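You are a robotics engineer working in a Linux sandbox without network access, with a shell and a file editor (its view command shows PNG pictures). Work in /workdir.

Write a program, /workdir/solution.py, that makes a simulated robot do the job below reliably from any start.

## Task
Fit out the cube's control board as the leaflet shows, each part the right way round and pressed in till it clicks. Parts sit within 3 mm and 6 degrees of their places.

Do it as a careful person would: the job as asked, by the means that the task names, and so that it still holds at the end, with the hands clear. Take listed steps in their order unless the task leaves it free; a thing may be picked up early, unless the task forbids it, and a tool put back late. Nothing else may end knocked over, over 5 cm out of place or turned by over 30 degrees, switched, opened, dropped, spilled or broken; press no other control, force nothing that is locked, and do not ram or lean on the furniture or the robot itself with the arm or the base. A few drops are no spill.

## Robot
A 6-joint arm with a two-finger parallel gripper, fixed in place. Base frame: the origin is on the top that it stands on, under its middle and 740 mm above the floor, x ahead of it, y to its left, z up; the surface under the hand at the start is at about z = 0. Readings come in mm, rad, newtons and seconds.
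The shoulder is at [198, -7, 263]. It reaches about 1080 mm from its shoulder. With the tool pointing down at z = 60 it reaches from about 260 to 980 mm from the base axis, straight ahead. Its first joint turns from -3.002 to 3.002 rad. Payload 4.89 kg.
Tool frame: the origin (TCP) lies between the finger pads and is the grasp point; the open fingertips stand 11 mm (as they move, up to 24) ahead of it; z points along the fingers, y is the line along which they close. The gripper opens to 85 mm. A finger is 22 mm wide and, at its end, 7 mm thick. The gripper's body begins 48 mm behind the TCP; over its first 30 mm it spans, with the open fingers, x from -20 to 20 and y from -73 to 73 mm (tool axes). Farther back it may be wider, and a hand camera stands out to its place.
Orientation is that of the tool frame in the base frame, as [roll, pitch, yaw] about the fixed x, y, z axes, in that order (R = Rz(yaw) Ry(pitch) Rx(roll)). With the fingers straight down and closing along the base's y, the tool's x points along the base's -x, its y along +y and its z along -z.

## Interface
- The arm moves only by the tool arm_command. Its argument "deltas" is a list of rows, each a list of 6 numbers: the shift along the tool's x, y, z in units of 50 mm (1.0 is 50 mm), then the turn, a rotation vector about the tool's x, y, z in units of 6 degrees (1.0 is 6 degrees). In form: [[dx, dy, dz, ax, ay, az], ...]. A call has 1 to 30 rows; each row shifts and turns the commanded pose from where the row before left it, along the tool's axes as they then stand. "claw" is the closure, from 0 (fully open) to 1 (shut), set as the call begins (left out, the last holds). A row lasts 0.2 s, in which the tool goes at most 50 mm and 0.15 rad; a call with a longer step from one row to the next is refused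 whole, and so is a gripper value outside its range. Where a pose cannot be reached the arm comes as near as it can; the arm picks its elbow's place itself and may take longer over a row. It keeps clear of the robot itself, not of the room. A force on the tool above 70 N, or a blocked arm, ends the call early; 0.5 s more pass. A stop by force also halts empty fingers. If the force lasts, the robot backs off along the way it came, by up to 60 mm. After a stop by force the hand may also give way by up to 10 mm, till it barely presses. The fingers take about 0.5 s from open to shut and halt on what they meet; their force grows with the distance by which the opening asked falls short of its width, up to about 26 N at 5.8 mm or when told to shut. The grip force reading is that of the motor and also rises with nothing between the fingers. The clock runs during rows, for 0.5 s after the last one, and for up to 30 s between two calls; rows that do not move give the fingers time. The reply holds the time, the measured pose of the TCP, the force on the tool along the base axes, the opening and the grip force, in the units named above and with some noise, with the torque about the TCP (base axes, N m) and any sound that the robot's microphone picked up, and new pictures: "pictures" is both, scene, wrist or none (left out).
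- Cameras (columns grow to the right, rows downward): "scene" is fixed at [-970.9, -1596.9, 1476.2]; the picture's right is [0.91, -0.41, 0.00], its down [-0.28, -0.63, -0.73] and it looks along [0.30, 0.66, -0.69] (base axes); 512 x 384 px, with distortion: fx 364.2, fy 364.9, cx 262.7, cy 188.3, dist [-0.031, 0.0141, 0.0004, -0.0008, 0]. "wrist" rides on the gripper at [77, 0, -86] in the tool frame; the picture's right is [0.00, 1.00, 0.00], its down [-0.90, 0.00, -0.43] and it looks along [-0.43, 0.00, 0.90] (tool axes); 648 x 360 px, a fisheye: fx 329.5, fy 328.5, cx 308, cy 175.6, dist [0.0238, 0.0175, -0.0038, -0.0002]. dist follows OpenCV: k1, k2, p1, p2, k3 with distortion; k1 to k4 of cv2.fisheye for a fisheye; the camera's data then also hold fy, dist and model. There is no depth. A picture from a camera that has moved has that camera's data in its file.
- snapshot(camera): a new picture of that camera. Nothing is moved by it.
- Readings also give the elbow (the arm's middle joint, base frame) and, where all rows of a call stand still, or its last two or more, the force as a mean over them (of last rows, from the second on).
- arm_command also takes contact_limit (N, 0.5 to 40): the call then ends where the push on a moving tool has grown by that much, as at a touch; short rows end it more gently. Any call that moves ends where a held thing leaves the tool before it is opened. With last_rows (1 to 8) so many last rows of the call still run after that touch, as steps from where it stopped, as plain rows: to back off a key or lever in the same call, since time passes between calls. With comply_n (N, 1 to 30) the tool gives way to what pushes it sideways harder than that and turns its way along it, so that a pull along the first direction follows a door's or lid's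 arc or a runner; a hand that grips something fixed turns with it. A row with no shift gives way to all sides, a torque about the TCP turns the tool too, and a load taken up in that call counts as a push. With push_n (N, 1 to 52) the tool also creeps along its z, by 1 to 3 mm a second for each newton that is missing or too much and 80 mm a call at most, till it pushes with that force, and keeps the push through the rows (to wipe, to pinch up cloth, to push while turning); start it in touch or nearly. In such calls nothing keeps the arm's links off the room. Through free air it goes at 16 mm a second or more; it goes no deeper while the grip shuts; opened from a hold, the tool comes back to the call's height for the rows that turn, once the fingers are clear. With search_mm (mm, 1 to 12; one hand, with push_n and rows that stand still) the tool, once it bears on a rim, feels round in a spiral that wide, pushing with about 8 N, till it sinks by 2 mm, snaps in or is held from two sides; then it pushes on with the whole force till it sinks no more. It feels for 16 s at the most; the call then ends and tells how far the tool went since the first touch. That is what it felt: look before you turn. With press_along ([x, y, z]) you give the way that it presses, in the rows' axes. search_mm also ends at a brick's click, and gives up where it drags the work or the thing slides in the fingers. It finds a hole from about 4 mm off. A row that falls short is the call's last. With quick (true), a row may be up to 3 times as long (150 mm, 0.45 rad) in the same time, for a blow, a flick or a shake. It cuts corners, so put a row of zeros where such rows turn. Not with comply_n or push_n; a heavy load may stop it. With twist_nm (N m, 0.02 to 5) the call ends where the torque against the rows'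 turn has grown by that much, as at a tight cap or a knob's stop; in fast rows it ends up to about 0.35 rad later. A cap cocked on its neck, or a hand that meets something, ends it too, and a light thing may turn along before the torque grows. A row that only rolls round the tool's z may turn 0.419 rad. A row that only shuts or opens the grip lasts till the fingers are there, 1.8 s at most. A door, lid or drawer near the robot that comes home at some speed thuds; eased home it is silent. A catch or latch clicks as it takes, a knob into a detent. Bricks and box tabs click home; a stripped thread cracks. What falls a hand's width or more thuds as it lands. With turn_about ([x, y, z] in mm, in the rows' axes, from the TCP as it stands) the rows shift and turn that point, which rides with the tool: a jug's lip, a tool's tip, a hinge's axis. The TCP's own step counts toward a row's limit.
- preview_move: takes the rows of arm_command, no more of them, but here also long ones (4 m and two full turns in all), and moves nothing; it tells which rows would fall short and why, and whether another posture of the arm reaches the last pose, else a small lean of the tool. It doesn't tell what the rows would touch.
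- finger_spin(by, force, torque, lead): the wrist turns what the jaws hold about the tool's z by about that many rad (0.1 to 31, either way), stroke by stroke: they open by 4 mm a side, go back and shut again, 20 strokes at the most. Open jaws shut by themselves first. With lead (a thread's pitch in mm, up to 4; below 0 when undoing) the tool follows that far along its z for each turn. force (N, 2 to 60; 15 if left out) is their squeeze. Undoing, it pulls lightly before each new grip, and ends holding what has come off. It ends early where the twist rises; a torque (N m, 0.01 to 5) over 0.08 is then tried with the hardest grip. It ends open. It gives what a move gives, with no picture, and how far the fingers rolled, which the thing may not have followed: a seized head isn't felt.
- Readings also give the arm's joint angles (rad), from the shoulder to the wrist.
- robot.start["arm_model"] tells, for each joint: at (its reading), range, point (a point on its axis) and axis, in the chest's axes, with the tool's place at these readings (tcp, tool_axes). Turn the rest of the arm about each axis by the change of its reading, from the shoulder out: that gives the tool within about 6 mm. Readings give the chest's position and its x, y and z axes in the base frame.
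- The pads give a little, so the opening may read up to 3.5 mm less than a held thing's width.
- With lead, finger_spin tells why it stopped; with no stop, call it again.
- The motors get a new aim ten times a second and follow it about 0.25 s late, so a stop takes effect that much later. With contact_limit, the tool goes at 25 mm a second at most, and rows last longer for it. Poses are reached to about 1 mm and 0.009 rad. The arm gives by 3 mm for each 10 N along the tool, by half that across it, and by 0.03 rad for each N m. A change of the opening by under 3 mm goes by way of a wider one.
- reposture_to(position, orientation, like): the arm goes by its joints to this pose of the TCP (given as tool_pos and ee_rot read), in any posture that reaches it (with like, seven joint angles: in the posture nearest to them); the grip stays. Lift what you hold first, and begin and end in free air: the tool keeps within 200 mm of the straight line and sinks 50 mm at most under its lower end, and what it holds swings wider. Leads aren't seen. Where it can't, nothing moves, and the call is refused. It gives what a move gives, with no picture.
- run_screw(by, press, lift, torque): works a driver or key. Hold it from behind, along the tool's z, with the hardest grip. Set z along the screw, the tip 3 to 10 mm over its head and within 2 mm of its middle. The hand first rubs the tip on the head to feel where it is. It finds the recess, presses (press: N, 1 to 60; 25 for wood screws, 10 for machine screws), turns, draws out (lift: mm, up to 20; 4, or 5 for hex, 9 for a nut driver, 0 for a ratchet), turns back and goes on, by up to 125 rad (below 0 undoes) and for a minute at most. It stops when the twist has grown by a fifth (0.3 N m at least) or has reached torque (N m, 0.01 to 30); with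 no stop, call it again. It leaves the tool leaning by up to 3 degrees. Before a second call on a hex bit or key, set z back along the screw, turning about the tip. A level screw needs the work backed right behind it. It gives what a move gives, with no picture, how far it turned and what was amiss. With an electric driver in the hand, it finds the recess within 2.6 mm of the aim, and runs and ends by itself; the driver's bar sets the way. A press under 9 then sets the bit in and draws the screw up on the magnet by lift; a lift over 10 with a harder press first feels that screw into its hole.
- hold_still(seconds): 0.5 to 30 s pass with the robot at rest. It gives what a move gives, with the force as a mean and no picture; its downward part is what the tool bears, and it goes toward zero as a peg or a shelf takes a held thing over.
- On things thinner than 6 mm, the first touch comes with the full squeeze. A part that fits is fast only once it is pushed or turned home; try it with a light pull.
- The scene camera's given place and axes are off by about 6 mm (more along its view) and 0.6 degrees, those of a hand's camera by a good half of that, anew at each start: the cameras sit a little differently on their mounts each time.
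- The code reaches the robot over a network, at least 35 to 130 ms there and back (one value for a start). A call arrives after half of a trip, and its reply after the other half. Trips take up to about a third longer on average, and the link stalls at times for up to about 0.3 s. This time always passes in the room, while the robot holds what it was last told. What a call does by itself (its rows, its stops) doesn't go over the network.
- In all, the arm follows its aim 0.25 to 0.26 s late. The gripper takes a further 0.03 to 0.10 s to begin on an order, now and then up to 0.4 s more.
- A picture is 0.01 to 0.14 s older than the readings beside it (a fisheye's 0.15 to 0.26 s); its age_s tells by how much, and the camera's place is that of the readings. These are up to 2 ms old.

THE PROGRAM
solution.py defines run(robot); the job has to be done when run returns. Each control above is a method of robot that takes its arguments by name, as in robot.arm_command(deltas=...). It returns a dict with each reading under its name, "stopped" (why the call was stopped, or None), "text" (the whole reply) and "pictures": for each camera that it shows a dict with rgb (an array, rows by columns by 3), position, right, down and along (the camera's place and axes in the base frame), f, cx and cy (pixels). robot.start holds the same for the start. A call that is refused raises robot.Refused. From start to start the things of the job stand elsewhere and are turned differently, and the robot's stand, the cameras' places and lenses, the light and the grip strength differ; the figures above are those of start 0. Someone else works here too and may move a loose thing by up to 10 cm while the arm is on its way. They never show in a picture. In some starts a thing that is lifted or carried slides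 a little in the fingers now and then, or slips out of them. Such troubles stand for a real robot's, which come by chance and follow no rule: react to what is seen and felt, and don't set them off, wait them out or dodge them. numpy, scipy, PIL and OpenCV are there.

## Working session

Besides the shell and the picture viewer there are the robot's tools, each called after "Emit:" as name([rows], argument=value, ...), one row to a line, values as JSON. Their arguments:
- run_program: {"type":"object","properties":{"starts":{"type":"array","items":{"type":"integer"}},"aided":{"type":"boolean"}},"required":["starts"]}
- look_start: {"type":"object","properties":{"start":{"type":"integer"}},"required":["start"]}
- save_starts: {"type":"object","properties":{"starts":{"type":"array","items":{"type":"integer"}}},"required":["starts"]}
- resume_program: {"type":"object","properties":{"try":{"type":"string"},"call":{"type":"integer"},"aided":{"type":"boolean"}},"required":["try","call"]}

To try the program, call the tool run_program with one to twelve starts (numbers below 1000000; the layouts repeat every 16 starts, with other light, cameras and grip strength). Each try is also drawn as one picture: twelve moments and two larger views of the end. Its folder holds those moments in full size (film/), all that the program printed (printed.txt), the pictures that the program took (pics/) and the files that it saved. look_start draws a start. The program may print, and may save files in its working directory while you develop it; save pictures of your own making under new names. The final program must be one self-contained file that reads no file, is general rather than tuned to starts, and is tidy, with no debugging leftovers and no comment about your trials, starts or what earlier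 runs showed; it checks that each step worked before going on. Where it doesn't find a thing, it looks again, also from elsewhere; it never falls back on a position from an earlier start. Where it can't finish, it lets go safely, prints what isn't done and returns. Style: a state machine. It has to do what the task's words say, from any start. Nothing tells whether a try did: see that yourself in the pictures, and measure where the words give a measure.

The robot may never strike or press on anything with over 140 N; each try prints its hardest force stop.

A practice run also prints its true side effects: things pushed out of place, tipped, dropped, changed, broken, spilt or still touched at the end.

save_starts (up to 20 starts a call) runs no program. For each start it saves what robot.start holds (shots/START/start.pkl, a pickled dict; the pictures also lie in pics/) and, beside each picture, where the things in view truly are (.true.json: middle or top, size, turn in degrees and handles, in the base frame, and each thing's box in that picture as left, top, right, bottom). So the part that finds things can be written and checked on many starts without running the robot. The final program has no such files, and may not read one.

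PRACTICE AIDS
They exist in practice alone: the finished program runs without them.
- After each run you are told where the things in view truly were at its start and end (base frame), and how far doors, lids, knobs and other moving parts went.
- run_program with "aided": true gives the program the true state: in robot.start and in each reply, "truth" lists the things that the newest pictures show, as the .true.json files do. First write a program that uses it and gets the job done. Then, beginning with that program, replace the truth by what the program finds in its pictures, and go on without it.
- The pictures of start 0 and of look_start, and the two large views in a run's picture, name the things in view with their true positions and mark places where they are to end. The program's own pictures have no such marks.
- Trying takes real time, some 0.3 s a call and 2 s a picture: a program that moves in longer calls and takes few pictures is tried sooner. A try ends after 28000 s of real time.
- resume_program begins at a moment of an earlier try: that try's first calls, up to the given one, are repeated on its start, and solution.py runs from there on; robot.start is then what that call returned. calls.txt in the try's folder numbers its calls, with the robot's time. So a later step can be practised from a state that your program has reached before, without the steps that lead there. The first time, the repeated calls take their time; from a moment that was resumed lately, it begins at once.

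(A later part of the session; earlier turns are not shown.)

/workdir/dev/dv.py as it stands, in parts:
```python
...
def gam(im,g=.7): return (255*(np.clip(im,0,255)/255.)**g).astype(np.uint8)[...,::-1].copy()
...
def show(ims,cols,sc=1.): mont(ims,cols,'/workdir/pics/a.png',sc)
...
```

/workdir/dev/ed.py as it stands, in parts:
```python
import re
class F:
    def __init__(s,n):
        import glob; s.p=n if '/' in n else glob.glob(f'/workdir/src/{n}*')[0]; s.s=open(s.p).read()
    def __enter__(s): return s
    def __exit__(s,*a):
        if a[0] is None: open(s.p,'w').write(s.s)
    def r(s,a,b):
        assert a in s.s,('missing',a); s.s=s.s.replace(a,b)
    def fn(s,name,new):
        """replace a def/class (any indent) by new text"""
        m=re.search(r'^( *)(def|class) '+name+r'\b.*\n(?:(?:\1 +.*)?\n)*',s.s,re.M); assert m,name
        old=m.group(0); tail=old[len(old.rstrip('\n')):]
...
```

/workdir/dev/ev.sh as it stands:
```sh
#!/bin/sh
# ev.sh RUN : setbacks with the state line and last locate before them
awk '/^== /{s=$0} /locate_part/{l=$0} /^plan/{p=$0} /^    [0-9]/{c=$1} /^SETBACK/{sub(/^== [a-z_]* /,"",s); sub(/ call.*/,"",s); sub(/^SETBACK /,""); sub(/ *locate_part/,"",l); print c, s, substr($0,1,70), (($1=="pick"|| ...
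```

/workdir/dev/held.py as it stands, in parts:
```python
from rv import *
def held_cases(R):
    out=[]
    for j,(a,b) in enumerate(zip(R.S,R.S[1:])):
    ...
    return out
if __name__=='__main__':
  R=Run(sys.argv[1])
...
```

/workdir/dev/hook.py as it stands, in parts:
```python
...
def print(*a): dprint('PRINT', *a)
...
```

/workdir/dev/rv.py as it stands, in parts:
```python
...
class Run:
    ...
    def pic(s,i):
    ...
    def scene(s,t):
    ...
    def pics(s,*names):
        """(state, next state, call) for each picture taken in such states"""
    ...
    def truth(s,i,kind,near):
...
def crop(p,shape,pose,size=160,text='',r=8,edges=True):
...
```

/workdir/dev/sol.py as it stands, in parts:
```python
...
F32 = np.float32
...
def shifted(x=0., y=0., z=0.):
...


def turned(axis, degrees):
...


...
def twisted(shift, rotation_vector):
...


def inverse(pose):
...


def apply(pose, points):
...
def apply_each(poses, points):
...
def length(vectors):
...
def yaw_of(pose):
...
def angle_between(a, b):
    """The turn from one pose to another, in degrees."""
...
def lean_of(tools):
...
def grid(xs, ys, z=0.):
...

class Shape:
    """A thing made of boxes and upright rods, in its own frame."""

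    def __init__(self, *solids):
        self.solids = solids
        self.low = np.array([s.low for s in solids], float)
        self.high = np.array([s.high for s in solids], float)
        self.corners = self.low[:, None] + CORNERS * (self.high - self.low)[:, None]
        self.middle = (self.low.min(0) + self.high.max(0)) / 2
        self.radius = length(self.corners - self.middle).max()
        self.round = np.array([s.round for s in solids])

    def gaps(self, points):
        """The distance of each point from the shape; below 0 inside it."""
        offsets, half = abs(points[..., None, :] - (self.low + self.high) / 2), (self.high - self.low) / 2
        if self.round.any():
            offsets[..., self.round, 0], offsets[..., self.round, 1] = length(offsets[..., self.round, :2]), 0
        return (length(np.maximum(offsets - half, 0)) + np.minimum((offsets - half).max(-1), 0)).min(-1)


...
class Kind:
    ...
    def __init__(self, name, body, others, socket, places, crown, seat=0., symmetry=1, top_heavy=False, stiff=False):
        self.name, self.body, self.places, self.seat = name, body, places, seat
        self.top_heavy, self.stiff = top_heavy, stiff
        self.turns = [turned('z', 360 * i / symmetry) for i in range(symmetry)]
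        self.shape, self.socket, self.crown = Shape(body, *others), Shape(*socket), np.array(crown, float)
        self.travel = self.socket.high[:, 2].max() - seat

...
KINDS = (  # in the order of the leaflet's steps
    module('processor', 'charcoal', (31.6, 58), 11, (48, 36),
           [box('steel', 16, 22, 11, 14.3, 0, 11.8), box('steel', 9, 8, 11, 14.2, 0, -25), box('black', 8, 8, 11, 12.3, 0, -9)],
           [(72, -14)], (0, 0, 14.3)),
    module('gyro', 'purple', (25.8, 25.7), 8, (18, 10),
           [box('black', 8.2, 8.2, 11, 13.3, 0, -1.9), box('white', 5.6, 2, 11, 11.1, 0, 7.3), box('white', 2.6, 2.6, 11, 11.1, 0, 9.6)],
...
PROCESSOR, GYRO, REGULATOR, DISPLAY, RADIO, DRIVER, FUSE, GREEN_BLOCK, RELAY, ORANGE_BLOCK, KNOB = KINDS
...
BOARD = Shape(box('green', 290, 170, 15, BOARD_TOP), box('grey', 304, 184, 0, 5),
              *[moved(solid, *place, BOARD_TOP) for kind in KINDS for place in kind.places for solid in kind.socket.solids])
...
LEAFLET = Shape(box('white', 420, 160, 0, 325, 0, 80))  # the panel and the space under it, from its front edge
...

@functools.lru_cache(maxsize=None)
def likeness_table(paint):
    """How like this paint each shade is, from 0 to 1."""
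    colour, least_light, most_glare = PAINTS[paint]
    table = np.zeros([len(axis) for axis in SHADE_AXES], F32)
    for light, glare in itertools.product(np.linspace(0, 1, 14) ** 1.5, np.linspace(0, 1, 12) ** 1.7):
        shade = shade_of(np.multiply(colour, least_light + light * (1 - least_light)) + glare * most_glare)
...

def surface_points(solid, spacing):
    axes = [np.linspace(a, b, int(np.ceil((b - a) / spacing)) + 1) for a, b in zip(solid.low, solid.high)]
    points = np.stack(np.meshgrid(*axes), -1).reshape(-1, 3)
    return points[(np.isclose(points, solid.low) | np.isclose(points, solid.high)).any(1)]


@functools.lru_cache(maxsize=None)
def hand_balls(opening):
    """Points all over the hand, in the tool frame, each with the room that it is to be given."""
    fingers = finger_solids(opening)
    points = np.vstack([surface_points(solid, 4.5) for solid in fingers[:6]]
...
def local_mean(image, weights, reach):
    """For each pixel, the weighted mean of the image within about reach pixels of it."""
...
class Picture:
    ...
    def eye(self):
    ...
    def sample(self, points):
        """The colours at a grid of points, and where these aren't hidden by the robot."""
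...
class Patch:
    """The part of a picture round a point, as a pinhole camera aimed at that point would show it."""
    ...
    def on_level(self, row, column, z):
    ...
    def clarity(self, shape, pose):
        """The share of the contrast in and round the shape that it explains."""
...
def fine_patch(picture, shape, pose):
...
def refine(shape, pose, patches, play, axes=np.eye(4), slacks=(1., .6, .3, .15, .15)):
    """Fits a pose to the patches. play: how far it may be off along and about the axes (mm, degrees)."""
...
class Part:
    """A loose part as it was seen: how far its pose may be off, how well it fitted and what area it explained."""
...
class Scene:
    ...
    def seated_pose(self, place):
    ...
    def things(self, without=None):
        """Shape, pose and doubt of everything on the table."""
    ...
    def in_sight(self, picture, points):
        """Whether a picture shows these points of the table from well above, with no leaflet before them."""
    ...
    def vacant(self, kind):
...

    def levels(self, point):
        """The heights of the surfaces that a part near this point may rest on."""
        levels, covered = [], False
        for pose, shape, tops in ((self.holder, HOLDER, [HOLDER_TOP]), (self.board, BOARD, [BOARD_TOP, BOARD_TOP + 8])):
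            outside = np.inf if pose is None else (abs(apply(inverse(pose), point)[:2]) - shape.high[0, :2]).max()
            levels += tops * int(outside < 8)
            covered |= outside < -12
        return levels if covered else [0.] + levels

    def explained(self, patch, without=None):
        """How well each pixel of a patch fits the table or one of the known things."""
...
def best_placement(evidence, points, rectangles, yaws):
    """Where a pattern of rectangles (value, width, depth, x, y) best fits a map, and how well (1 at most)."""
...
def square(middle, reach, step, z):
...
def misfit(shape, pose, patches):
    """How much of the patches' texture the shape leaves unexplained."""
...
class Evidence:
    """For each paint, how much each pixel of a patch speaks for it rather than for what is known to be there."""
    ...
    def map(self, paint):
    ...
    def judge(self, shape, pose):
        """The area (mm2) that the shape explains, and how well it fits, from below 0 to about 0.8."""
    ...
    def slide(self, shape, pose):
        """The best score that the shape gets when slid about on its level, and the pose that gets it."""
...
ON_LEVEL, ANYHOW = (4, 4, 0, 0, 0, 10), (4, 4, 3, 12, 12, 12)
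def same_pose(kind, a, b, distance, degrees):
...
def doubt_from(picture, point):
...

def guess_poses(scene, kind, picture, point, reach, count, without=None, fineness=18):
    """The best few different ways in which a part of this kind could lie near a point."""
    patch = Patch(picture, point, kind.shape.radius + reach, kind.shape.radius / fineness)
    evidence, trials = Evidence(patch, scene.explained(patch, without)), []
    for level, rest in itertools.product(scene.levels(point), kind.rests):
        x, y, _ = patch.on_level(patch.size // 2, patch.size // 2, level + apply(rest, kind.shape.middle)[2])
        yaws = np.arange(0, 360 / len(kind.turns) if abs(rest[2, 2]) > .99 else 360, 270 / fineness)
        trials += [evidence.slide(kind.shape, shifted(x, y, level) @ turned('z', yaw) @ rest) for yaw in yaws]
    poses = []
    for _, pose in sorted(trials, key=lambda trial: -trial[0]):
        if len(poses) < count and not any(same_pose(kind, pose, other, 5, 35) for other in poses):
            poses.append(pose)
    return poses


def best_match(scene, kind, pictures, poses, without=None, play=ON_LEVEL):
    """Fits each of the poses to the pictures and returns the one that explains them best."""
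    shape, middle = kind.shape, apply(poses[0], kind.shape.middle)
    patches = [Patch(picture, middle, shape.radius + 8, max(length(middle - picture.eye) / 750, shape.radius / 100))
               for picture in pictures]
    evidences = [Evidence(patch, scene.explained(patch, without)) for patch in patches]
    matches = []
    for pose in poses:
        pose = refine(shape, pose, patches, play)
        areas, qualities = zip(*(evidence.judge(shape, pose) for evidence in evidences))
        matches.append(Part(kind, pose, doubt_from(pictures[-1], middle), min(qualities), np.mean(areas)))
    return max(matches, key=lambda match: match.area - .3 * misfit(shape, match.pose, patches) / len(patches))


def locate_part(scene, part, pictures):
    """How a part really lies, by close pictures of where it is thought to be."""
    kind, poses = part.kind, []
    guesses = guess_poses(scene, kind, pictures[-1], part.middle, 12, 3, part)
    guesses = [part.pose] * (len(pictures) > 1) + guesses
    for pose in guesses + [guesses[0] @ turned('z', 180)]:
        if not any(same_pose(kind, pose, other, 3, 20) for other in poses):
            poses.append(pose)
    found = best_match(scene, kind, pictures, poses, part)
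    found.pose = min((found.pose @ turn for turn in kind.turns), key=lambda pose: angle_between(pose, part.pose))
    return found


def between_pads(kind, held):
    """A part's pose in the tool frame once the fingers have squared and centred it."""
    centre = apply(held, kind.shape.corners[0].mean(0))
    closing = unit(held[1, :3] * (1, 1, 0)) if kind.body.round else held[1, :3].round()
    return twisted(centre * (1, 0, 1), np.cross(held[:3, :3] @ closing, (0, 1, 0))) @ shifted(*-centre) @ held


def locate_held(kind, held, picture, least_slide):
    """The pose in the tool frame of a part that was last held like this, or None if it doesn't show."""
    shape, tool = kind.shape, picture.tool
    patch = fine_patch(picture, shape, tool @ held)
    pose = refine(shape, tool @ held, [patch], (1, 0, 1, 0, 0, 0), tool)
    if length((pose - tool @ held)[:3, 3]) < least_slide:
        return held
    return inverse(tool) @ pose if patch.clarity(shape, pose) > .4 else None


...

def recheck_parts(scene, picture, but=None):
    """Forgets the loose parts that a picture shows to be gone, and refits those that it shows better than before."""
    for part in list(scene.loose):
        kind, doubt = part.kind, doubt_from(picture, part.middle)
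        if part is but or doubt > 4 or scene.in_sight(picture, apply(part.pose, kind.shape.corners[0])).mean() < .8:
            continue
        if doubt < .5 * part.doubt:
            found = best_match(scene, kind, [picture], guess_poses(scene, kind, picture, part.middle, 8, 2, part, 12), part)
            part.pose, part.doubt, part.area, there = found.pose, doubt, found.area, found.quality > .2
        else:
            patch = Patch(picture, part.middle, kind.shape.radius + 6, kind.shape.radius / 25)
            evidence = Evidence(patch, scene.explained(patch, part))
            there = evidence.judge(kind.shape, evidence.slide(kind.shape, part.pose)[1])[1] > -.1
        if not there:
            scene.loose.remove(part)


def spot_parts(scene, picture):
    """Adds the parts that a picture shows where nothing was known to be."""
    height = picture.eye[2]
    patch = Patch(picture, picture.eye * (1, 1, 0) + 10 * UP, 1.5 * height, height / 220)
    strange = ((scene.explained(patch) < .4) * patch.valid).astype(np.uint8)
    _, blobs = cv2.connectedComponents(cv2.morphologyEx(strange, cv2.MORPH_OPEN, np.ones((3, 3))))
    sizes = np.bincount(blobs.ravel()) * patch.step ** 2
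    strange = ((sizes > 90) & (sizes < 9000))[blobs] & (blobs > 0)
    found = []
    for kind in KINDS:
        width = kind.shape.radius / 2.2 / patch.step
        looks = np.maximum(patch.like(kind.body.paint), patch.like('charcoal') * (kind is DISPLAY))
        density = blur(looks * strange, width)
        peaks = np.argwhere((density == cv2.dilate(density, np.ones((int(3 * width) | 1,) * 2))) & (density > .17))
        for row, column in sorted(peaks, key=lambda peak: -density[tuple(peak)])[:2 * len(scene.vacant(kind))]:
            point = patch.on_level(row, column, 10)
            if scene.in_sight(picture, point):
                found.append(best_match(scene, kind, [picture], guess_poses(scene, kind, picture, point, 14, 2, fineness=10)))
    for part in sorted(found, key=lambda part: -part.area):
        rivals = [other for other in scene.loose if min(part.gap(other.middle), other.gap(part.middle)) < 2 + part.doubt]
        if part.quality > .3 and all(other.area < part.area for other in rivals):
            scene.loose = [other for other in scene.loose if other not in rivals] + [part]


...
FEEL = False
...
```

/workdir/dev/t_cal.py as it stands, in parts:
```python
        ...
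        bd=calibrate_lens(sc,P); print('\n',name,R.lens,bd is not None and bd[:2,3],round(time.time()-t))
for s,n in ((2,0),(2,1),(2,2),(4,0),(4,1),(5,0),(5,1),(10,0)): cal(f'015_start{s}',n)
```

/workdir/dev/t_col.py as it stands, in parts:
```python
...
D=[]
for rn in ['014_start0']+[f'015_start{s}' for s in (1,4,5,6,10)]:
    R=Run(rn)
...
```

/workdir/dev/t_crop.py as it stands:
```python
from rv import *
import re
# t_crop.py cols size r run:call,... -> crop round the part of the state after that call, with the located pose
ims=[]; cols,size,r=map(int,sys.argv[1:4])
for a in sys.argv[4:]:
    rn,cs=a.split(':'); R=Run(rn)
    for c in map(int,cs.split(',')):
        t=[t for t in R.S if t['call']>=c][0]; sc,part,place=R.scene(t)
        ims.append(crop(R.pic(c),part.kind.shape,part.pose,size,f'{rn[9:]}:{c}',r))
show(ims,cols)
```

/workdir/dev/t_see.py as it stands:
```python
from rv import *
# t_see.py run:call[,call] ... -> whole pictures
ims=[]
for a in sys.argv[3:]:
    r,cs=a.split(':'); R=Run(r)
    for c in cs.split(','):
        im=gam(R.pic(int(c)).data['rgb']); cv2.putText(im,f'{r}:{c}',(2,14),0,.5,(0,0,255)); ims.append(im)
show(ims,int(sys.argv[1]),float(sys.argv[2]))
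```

View /workdir/pics/a.png

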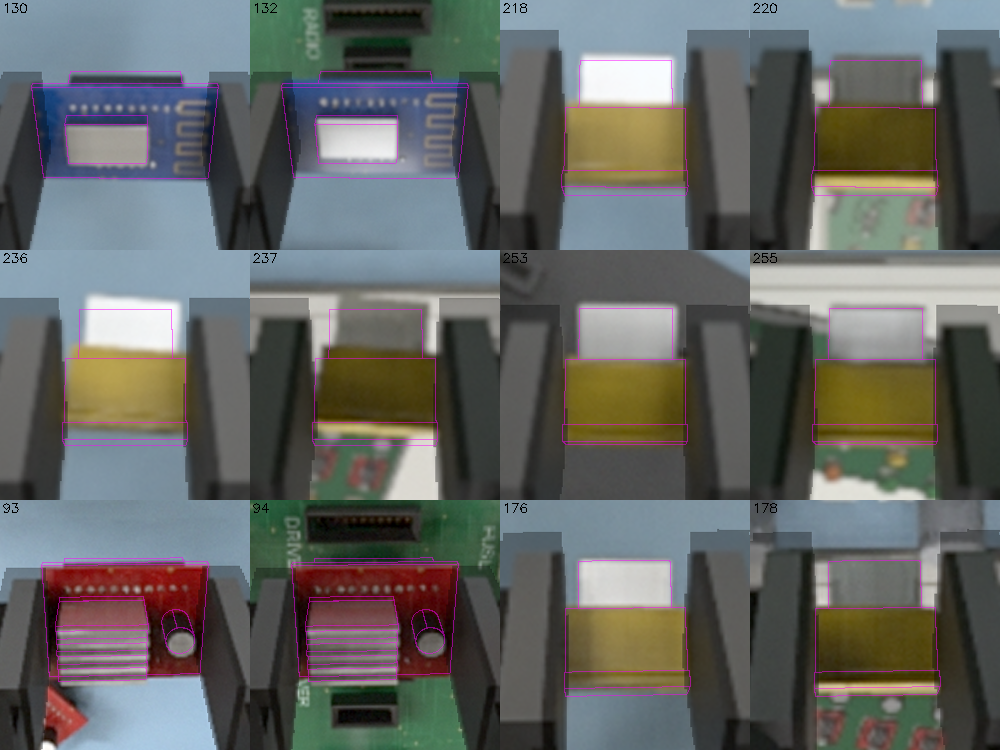

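```bash
cd /workdir/dev; cat > t_held2.py <<'E'
from held import *
def fit(k,held,p):
    T=p.tool@held; patch=fine_patch(p,k.shape,T); ss=np.arange(-3,7.1,.5)
    m=np.array([misfit(k.shape,shifted(z=-s)@T,[patch]) for s in ss]); i=m.argmin()
    return f'{ss[i]:4.1f} m{m[i]/m[6]:.2f} c{patch.clarity(k.shape,shifted(z=-ss[i])@T):.1f}'
for rn in sys.argv[1:]:
  R=Run(rn); out=[]
  for k,prior,calls in held_cases(R):
    if len(calls)<2 or R.L[calls[1]]['grip_width']<3: continue
    i=calls[1]; B=R.pic(i); m=apply(B.tool@prior,k.shape.middle); t=R.truth(i,k,m)
    out.append(f'{i:3} {k.name[:4]} {fit(k,prior,B)} t{m[2]-t[0][2] if t else 9.9:4.1f}')
  for i in range(0,len(out),4): print(' # '.join(out[i:i+4]))
E
python t_held2.py 015_start1 015_start6 015_start5 015_start4
```

```text
 23 proc -0.5 m1.00 c0.8 t 9.9 #  41 proc  2.0 m0.97 c0.8 t-4.9 #  63 regu -0.5 m0.96 c0.9 t 0.0 #  94 regu -0.5 m0.98 c0.9 t 0.1
114 disp -0.5 m0.97 c0.9 t-0.3 # 132 radi  2.0 m0.77 c0.9 t 2.2 # 149 radi -0.5 m0.92 c1.0 t-0.4 # 168 radi -0.5 m0.98 c1.0 t-2.2
184 driv -0.5 m0.94 c0.9 t 0.0 # 197 driv  0.0 m1.00 c0.9 t 0.1 # 208 driv -0.5 m0.94 c0.8 t 0.1 # 220 fuse  1.0 m0.71 c0.9 t 1.5
237 fuse  2.0 m0.92 c0.8 t 1.9 # 255 fuse  0.0 m1.00 c0.9 t-0.3 # 280 gree -1.5 m0.90 c0.7 t-0.9 # 306 gree -1.0 m0.87 c0.8 t-0.2
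319 gree  0.0 m1.00 c0.8 t 0.3 # 331 rela  1.0 m0.97 c0.8 t 0.0 # 377 oran -1.0 m0.92 c0.8 t-0.5 # 394 knob -0.5 m0.98 c0.6 t 9.9
407 knob  1.5 m0.94 c0.6 t 9.9 # 420 knob  0.5 m1.00 c0.7 t 9.9
 19 proc -1.0 m0.93 c0.8 t-0.1 #  51 regu  0.0 m1.00 c0.8 t-0.2 #  63 disp -0.5 m0.83 c1.0 t 0.5 #  79 radi -1.0 m0.91 c0.8 t-0.6
 94 driv -2.0 m0.81 c0.8 t-0.2 # 105 driv -1.0 m0.84 c0.8 t-0.2 # 116 driv -1.5 m0.80 c0.8 t-0.1 # 139 fuse  0.5 m0.85 c0.9 t 1.2
156 fuse  0.0 m1.00 c0.9 t 0.6 # 178 fuse  0.5 m0.82 c0.9 t 0.4 # 206 gree -0.5 m0.87 c0.9 t 0.1 # 244 gree -1.0 m0.87 c0.7 t-0.4
256 gree -1.0 m0.90 c0.7 t-0.0 # 267 rela  0.0 m1.00 c0.7 t-0.0 # 298 oran -1.5 m0.93 c0.4 t-0.1 # 309 knob -0.5 m1.00 c0.5 t 0.3
329 knob -1.0 m0.99 c0.5 t-0.5 # 341 knob -0.5 m0.99 c0.5 t-0.6 # 352 knob  0.0 m1.00 c0.6 t 9.9
 42 proc -1.0 m0.89 c0.9 t 0.0 #  58 gyro -0.5 m0.96 c0.8 t-0.4 #  70 regu -1.0 m0.90 c0.8 t 0.3 #  89 disp  3.5 m0.58 c1.0 t 3.5
105 radi -1.5 m0.84 c0.9 t-1.4 # 120 driv -1.5 m0.83 c0.8 t 0.3 # 135 driv -0.5 m0.92 c0.8 t-0.3 # 151 driv -0.5 m0.82 c0.9 t-0.2
174 fuse  0.5 m0.83 c1.0 t 0.6 # 192 fuse  0.5 m0.88 c0.9 t 0.4 # 240 gree -0.5 m0.99 c0.8 t-0.4 # 252 gree -1.0 m0.91 c0.8 t-0.2
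290 rela -0.5 m0.97 c0.7 t 0.3 # 335 oran -1.5 m0.86 c0.7 t-0.6 # 346 knob  0.0 m1.00 c0.7 t 9.9 # 361 knob -0.5 m0.99 c0.5 t-0.2
377 knob  0.0 m1.00 c0.6 t 9.9
 20 proc -0.5 m0.92 c0.9 t 0.3 #  35 gyro  0.0 m1.00 c0.8 t 0.3 #  51 regu -0.5 m0.94 c0.8 t-0.2 #  63 disp  0.0 m1.00 c1.0 t-0.9
 75 radi  0.0 m1.00 c0.9 t-0.5 #  93 driv -0.5 m0.83 c0.8 t-0.0 # 105 driv  0.0 m1.00 c0.8 t 0.2 # 125 driv -0.5 m0.84 c0.8 t-0.3
168 fuse  1.0 m0.66 c1.0 t 0.4 # 187 fuse  0.5 m0.90 c0.9 t 1.0 # 215 gree -1.0 m0.87 c0.7 t-0.2 # 226 gree -0.5 m0.93 c0.8 t 0.6
237 gree  0.5 m0.99 c0.7 t 1.3 # 248 rela -1.0 m0.95 c0.7 t 9.9 # 277 oran -1.0 m0.91 c0.7 t-0.3 # 290 knob -1.0 m0.93 c0.9 t 9.9
301 knob  0.0 m1.00 c0.4 t 0.2 # 314 knob -2.0 m0.89 c0.8 t 9.9
```

```bash
cd /workdir/dev; cat > t_relay.py <<'E'
from rv import *
def cases(runs):
  for rn in runs:
    R=Run(rn)
    for a,b,i in R.pics('look','pick'):
        if not b['part'] or KINDS[b['part'][0]] is not RELAY or (i==b['call'] and b['held'] is not None): continue
        T=b['part'][1]; t=R.truth(i,RELAY,apply(T,RELAY.shape.middle))
        if not t or T[2,2]<.9: continue
        wrong=np.cos(np.radians(t[1]-yaw_of(T)))<0
        yield rn,i,R.pic(i),T@turned('z',180*wrong),wrong
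if __name__=='__main__':
  ims=[]
  for rn,i,p,T,wrong in cases(['014_start0']+[f'015_start{s}' for s in (1,4,5,6,10)]):
    c,_=p.sample(apply(T,grid(np.arange(-12,12,.125),np.arange(10,-10,-.125),26))); im=gam(c,1); cv2.putText(im,f'{rn[9:]}:{i} {wrong}',(2,12),0,.42,(0,0,255)); ims.append(im)
  show(ims,5)
E
python t_relay.py
```

```text
(no output)
```

View /workdir/pics/a.png

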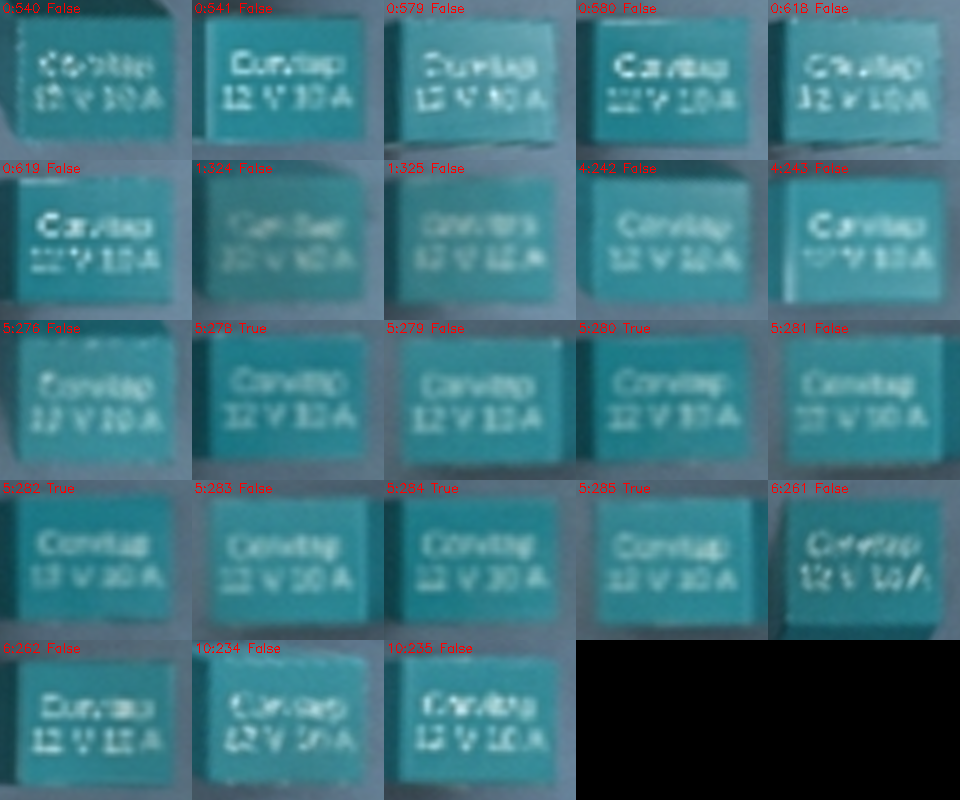

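```bash
cd /workdir/dev
python - <<'E'
from rv import *
print({str(o.get('heard')) for s in (1,4,5,6,10) for o in Run(f'015_start{s}').L})
E
python - <<'E'
from ed import F
with F('50') as f:
    f.r('''    def levels(self, point):''','''    def beside(self, pose, shape, point):
        """How far a point lies outside the outline of the board or the holder."""
        return np.inf if pose is None else (abs(apply(inverse(pose), point)[:2]) - shape.high[0, :2]).max()

    def on_board(self, point, margin=0.):
        return self.beside(self.board, BOARD, point) < margin

    def lies_free(self, found, part):
        """Whether a part was clearly found on the bare table, with nothing that it could lean on."""
        points = apply(found.pose, part_points(part.kind))
        return found.quality > .35 and points[:, 2].min() < 1 and all(
            shape.gaps(apply(inverse(pose), points)).min() > 1.5 for shape, pose, _ in self.things(part) if shape is not LEAFLET)

    def socket_holding(self, part):
        """The vacant place in whose socket a part stands, if there is one."""
        for place in self.vacant(part.kind):
            depth = part.pose[2, 3] - self.seated_pose(place)[2, 3]
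            if depth < part.kind.travel - 1.5 and same_pose(part.kind, part.pose, shifted(z=depth) @ self.seated_pose(place), 2.5, 12):
                return place

    def levels(self, point):''')
    f.r("outside = np.inf if pose is None else (abs(apply(inverse(pose), point)[:2]) - shape.high[0, :2]).max()","outside = self.beside(pose, shape, point)")
    f.fn('guess_poses','''
def distinct(kind, poses, count, distance, degrees):
    kept = []
    for pose in poses:
        if len(kept) < count and not any(same_pose(kind, pose, other, distance, degrees) for other in kept):
            kept.append(pose)
    return kept


def best_few(kind, trials, count):
    return distinct(kind, [pose for _, pose in sorted(trials, key=lambda trial: -trial[0])], count, 5, 35)


def guess_poses(scene, kind, picture, point, reach, count, without=None, fineness=18):
    """The best few different ways in which a part of this kind could rest on a level near a point."""
    patch = Patch(picture, point, kind.shape.radius + reach, kind.shape.radius / fineness)
    evidence, trials = Evidence(patch, scene.explained(patch, without)), []
    for level, rest in itertools.product(scene.levels(point), kind.rests):
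        x, y, _ = patch.on_level(patch.size // 2, patch.size // 2, level + apply(rest, kind.shape.middle)[2])
        yaws = np.arange(0, 360 / len(kind.turns) if abs(rest[2, 2]) > .99 else 360, 270 / fineness)
        trials += [evidence.slide(kind.shape, shifted(x, y, level) @ turned('z', yaw) @ rest) for yaw in yaws]
    return best_few(kind, trials, count)


def guess_tumbled(scene, part, point, pictures, count):
    """The best few poses near a point, at any height and tilt, by pictures from several sides."""
    shape, trials = part.kind.shape, []
    patches = [Patch(picture, point, shape.radius + 14, shape.radius / 16) for picture in pictures]
    evidences = [Evidence(patch, scene.explained(patch, part)) for patch in patches]
    eyes = np.array([patch.eye for patch in patches])
    for turn in Rotation.from_quat(np.random.default_rng(0).normal(size=(1000, 4))).as_rotvec():
        pose = twisted(point, turn) @ shifted(*-shape.middle)
        scores, poses = zip(*(evidence.slide(shape, pose) for evidence in evidences))
        rays = apply_each(np.array(poses), shape.middle[None]) - eyes[:, None]
        across = np.eye(3) - rays.swapaxes(1, 2) @ rays / length(rays)[..., None] ** 2
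        middle = np.linalg.solve(across.sum(0) + 1e-3 * np.eye(3), (across @ eyes[..., None]).sum(0)[:, 0] + 1e-3 * point)
        agreement = np.maximum(1 - length((across @ (eyes - middle)[..., None])[..., 0]) / shape.radius, 0)
        trials.append((agreement @ scores, shifted(*middle - point) @ pose))
    return best_few(part.kind, trials, count)
''')
    f.fn('best_match','''
def best_match(scene, kind, pictures, poses, without=None, play=ON_LEVEL):
    """Fits each of the poses to the pictures and returns the one that explains them best."""
    shape, middle = kind.shape, apply(poses[0], kind.shape.middle)
    patches = [Patch(picture, middle, shape.radius + 8, max(length(middle - picture.eye) / 750, shape.radius / 100))
               for picture in pictures]
    evidences = [Evidence(patch, scene.explained(patch, without)) for patch in patches]
    matches = []
    for pose in poses:
        for _ in range(1 if play is ON_LEVEL else 3):
            pose = refine(shape, pose, patches, play)
        areas, qualities = zip(*(evidence.judge(shape, pose) for evidence in evidences))
        matches.append(Part(kind, pose, doubt_from(pictures[-1], middle), np.mean(qualities), np.mean(areas)))
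    return max(matches, key=lambda match: match.area - .3 * misfit(shape, match.pose, patches) / len(patches))


RELAY_PRINT = [(-.5, 18, 10, 0, 0), (1, 13.8, 2.6, 0, 2)] + [  # the maker's name, and under it four words
    (1, width, 2.6, x, -2.3) for width, x in ((3.6, -6.3), (2.2, -1.8), (3.6, 2.8), (2.4, 6.8))]


def read_relay(pose, pictures):
    """An upright relay's pose, turned round if the print on its top says so."""
    points, lead = square((0, 0), 12, .2, RELAY.crown[2]), 0
    top = (abs(points[..., :2]) < (9, 6)).all(-1).astype(F32)
    for picture in pictures:
        colours, valid = picture.sample(apply(pose, points))
        ink = (colours - local_mean(colours, top, 14)).sum(-1) * top * valid
        lead += np.subtract(*(best_placement(ink, points, RELAY_PRINT, [yaw])[1] for yaw in (0, 180)))
    return pose @ turned('z', 180 * (lead < 0))
''')
    f.fn('locate_part','''
def locate_part(scene, part, pictures):
    """How a part really lies, by close pictures of where it is thought to be."""
    kind = part.kind
    guesses = guess_poses(scene, kind, pictures[-1], part.middle, 12, 3, part)
    if len(pictures) > 1:
        guesses = guess_poses(scene, kind, pictures[-2], part.middle, 12, 2, part) + guesses
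    found = best_match(scene, kind, pictures, distinct(kind, guesses, 5, 3, 20), part)
    found = best_match(scene, kind, pictures, [found.pose, found.pose @ turned('z', 180)], part)
    if len(pictures) > 1 and not scene.lies_free(found, part):
        guesses = guess_tumbled(scene, part, found.middle, pictures, 5) + [found.pose, part.pose]
        tumbled = best_match(scene, kind, pictures, distinct(kind, guesses, 7, 2, 12), part, ANYHOW)
        tumbled = best_match(scene, kind, pictures, [tumbled.pose, tumbled.pose @ turned('z', 180)], part, ANYHOW)
        if not same_pose(kind, tumbled.pose, found.pose, 1, 5):
            found = tumbled
    if kind is RELAY and found.pose[2, 2] > .8:
        found.pose = read_relay(found.pose, pictures)
    found.pose = min((found.pose @ turn for turn in kind.turns), key=lambda pose: angle_between(pose, part.pose))
    return found
''')
    f.fn('locate_held','''
def slide_in_hand(kind, held, picture):
    """How far a part has slid down in the fingers since it was held like this."""
    pose = picture.tool @ held
    patches = [fine_patch(picture, kind.shape, pose)]
    return min(np.arange(0, 7.1, .5), key=lambda slide: misfit(kind.shape, shifted(z=-slide) @ pose, patches) * (1 + .035 * slide))
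''')
    f.fn('recheck_parts','''
def still_there(scene, part, picture, within):
    """Whether a picture shows the part this near to where it was."""
    shape = part.kind.shape
    patch = Patch(picture, part.middle, shape.radius + 6, shape.radius / 25)
    evidence = Evidence(patch, scene.explained(patch, part))
    pose = evidence.slide(shape, part.pose)[1]
    return evidence.judge(shape, pose)[1] > -.1 and length(np.cross((pose - part.pose)[:3, 3], patch.axes[2])) < within


def recheck_parts(scene, picture, but=None):
    """Forgets the loose parts that a picture shows to be gone, and refits those that it shows better than before."""
    for part in list(scene.loose):
        kind, doubt = part.kind, doubt_from(picture, part.middle)
        if part is but or doubt > 4 or scene.in_sight(picture, apply(part.pose, kind.shape.corners[0])).mean() < .8:
            continue
        if doubt < .5 * part.doubt or not still_there(scene, part, picture, 2 + doubt + part.doubt):
            found = best_match(scene, kind, [picture], guess_poses(scene, kind, picture, part.middle, 8, 2, part, 12), part)
            part.pose, part.doubt, part.quality, part.area = found.pose, doubt, found.quality, found.area
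        if part.quality < .2 or not scene.vacant(kind):
            scene.loose.remove(part)
''')
    f.r('''def spot_parts(scene, picture):
    """Adds the parts that a picture shows where nothing was known to be."""''','''def spot_parts(scene, picture, lost=None):
    """Adds the parts that a picture shows where nothing was known to be; on the board, only those of the lost kind."""''')
    f.r("            if scene.in_sight(picture, point):\n                found","            if scene.in_sight(picture, point) and (kind is lost or not scene.on_board(point)):\n                found")
with F('70') as f:
    f.r('''@functools.lru_cache(maxsize=None)
def part_points(kind):
    return np.vstack([surface_points(solid, 8) for solid in kind.shape.solids[:3]])


''','')
with F('30') as f:
    f.fn('surface_points','')
with F('10') as f:
    f.r('''class Shape:''','''def surface_points(solid, spacing):
    axes = [np.linspace(-1, 1, int(np.ceil((b - a) / spacing)) + 1) for a, b in zip(solid.low, solid.high)]
    points = np.stack(np.meshgrid(*axes), -1).reshape(-1, 3)
    points = points[(abs(points) == 1).any(1)]
    if solid.round:
        points[:, :2] /= np.maximum(length(points[:, :2]), 1)[:, None]
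    return solid.low + (points + 1) / 2 * np.subtract(solid.high, solid.low)


class Shape:''')
with F('20') as f:
    f.r("        self.travel =","        self.points = np.vstack([surface_points(solid, 6) for solid in self.shape.solids])\n        self.travel =")
import re,glob
for n in('50','70','90'):
    with F(n) as f: f.s=re.sub(r'part_points\(([\w.]+)\)',r'\1.points',f.s)
E
cat > t_dbg.py <<'E'
from t_relay import *
print([len(k.points) for k in KINDS])
bp=sol.best_placement; S=[]
def g(*a): r=bp(*a); S.append(r[1]); return r
sol.best_placement=g; out=[]
for rn,i,p,T,wrong in cases(['014_start0']+[f'015_start{s}' for s in (1,4,5,6,10)]):
    read_relay(T,[p]); out.append(f'{S[-2]:.0f}/{S[-1]:.0f}')
print(*out)
E
python t_dbg.py; cat > t_odd.py <<'E'
from rv import *
ims=[]
for a in sys.argv[1:]:
    rn,cs=a.split(':'); R=Run(rn); cs=list(map(int,cs.split(','))); t=[t for t in R.S if t['call']<cs[-1]][-1]; sc,part,place=R.scene(t); P=[R.pic(c) for c in cs]; t0=time.time()
    f=locate_part(sc,part,P); print(a,f.middle,round(yaw_of(f.pose)),round(180-lean_of(f.pose)),'q',round(f.quality,2),R.truth(cs[-1],part.kind,f.middle),round(time.time()-t0))
    ims+=[crop(p,part.kind.shape,f.pose,170,f'{rn[9:]}:{c}') for p,c in zip(P,cs)]
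show(ims,6)
E
grep -n "PIC\|locate_part" ../runs/015_start1/dev.txt | awk '$2>243 && $2<254 || /249\./' | cut -c1-100;  grep -A1 " 21[3-9] .*PIC" ../runs/015_start5/dev.txt | cut -c1-100
```

```text
{'snap', 'None'}
[326, 148, 312, 276, 180, 378, 74, 150, 114, 114, 100]
40/27 48/30 38/23 47/32 38/24 42/31 27/19 33/23 37/24 37/26 37/23 35/23 37/23 37/25 37/24 39/27 36/24 38/25 37/25 39/26 45/30 38/26 48/34
515:    248 731.4 17  [262.3, 166.3, 80.2] [-0.12, -0.58, 0.15] w 85.2 PIC   
520:    249 737.4 18  [266.4, 161.4, 76.3] [-0.02, -0.14, -0.02] w 32.1 PIC   
525:    253 746.5 6  [265.2, 162.0, 74.8] [0.19, 0.19, 0.1] w 19.2 PIC   
    214 689.6 21  [542.3, -293.4, 332.1] [-0.21, -0.04, 0.07] w 85.1 PIC   
== choose (10, 'fuse') call 214 cpu 104
--
    215 693.5 14  [665.1, -347.6, 76.9] [0.4, -0.06, -0.22] w 85.1 PIC   
   locate_part ([663.2, -356.9, 19.2], 172.4, 'tilt', 89, 'q', 0.55, 1)
--
    217 703.8 5  [643.3, -354.2, 86.7] [-0.13, 0.2, 0.07] w 18.0 PIC   
   locate_part ([663.1, -356.9, 19.2], 172.4, 'tilt', 89, 'q', -0.28, 2)
--
    219 714.5 9  [724.1, -392.1, 326.7] [-0.28, 0.01, 0.05] w 85.3 PIC   
== choose (10, 'fuse') call 219 cpu 109
```

```bash
cd /workdir/dev; python t_odd.py 015_start1:248,249 015_start1:28,29 015_start5:215,217 015_start4:196,197 015_start1:35,36 015_start10:178,179
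```

```text
015_start1:248,249 [251.57 156.33  16.99] 114 108 q 0.7 ([252.0, 156.0, 16.0], 114.0, 109) 3
015_start1:28,29 [287.49 348.23  28.44] -91 11 q 0.25 ([287.0, 348.0, 28.0], -91.0, 10) 6
015_start5:215,217 [ 662.85 -358.85   15.98] -100 85 q 0.69 ([663.0, -359.0, 16.0], 80.0, 86) 3
015_start4:196,197 [438.53 351.05  16.76] -169 82 q 0.63 ([439.0, 350.0, 19.0], -169.0, 86) 3
015_start1:35,36 [286.78 348.35  28.5 ] -91 11 q 0.31 ([286.0, 348.0, 28.0], -91.0, 10) 6Traceback (most recent call last):
  File "/workdir/dev/t_odd.py", line 4, in <module>
    rn,cs=a.split(':'); R=Run(rn); cs=list(map(int,cs.split(','))); t=[t for t in R.S if t['call']<cs[-1]][-1]; sc,part,place=R.scene(t); P=[R.pic(c) for c in cs]; t0=time.time()
                                                                                                                                             ~~~~~^^^
  File "/workdir/dev/rv.py", line 6, in pic
    o=s.L[i]; d=o['pictures']['wrist']; return Picture(dict(d,rgb=cv2.imdecode(d['png'],1)),s.lens,toolof(o),np.delete(o['joint angles'],2),o['grip_width'])
                ~~~~~~~~~~~~~^^^^^^^^^
KeyError: 'wrist'
```

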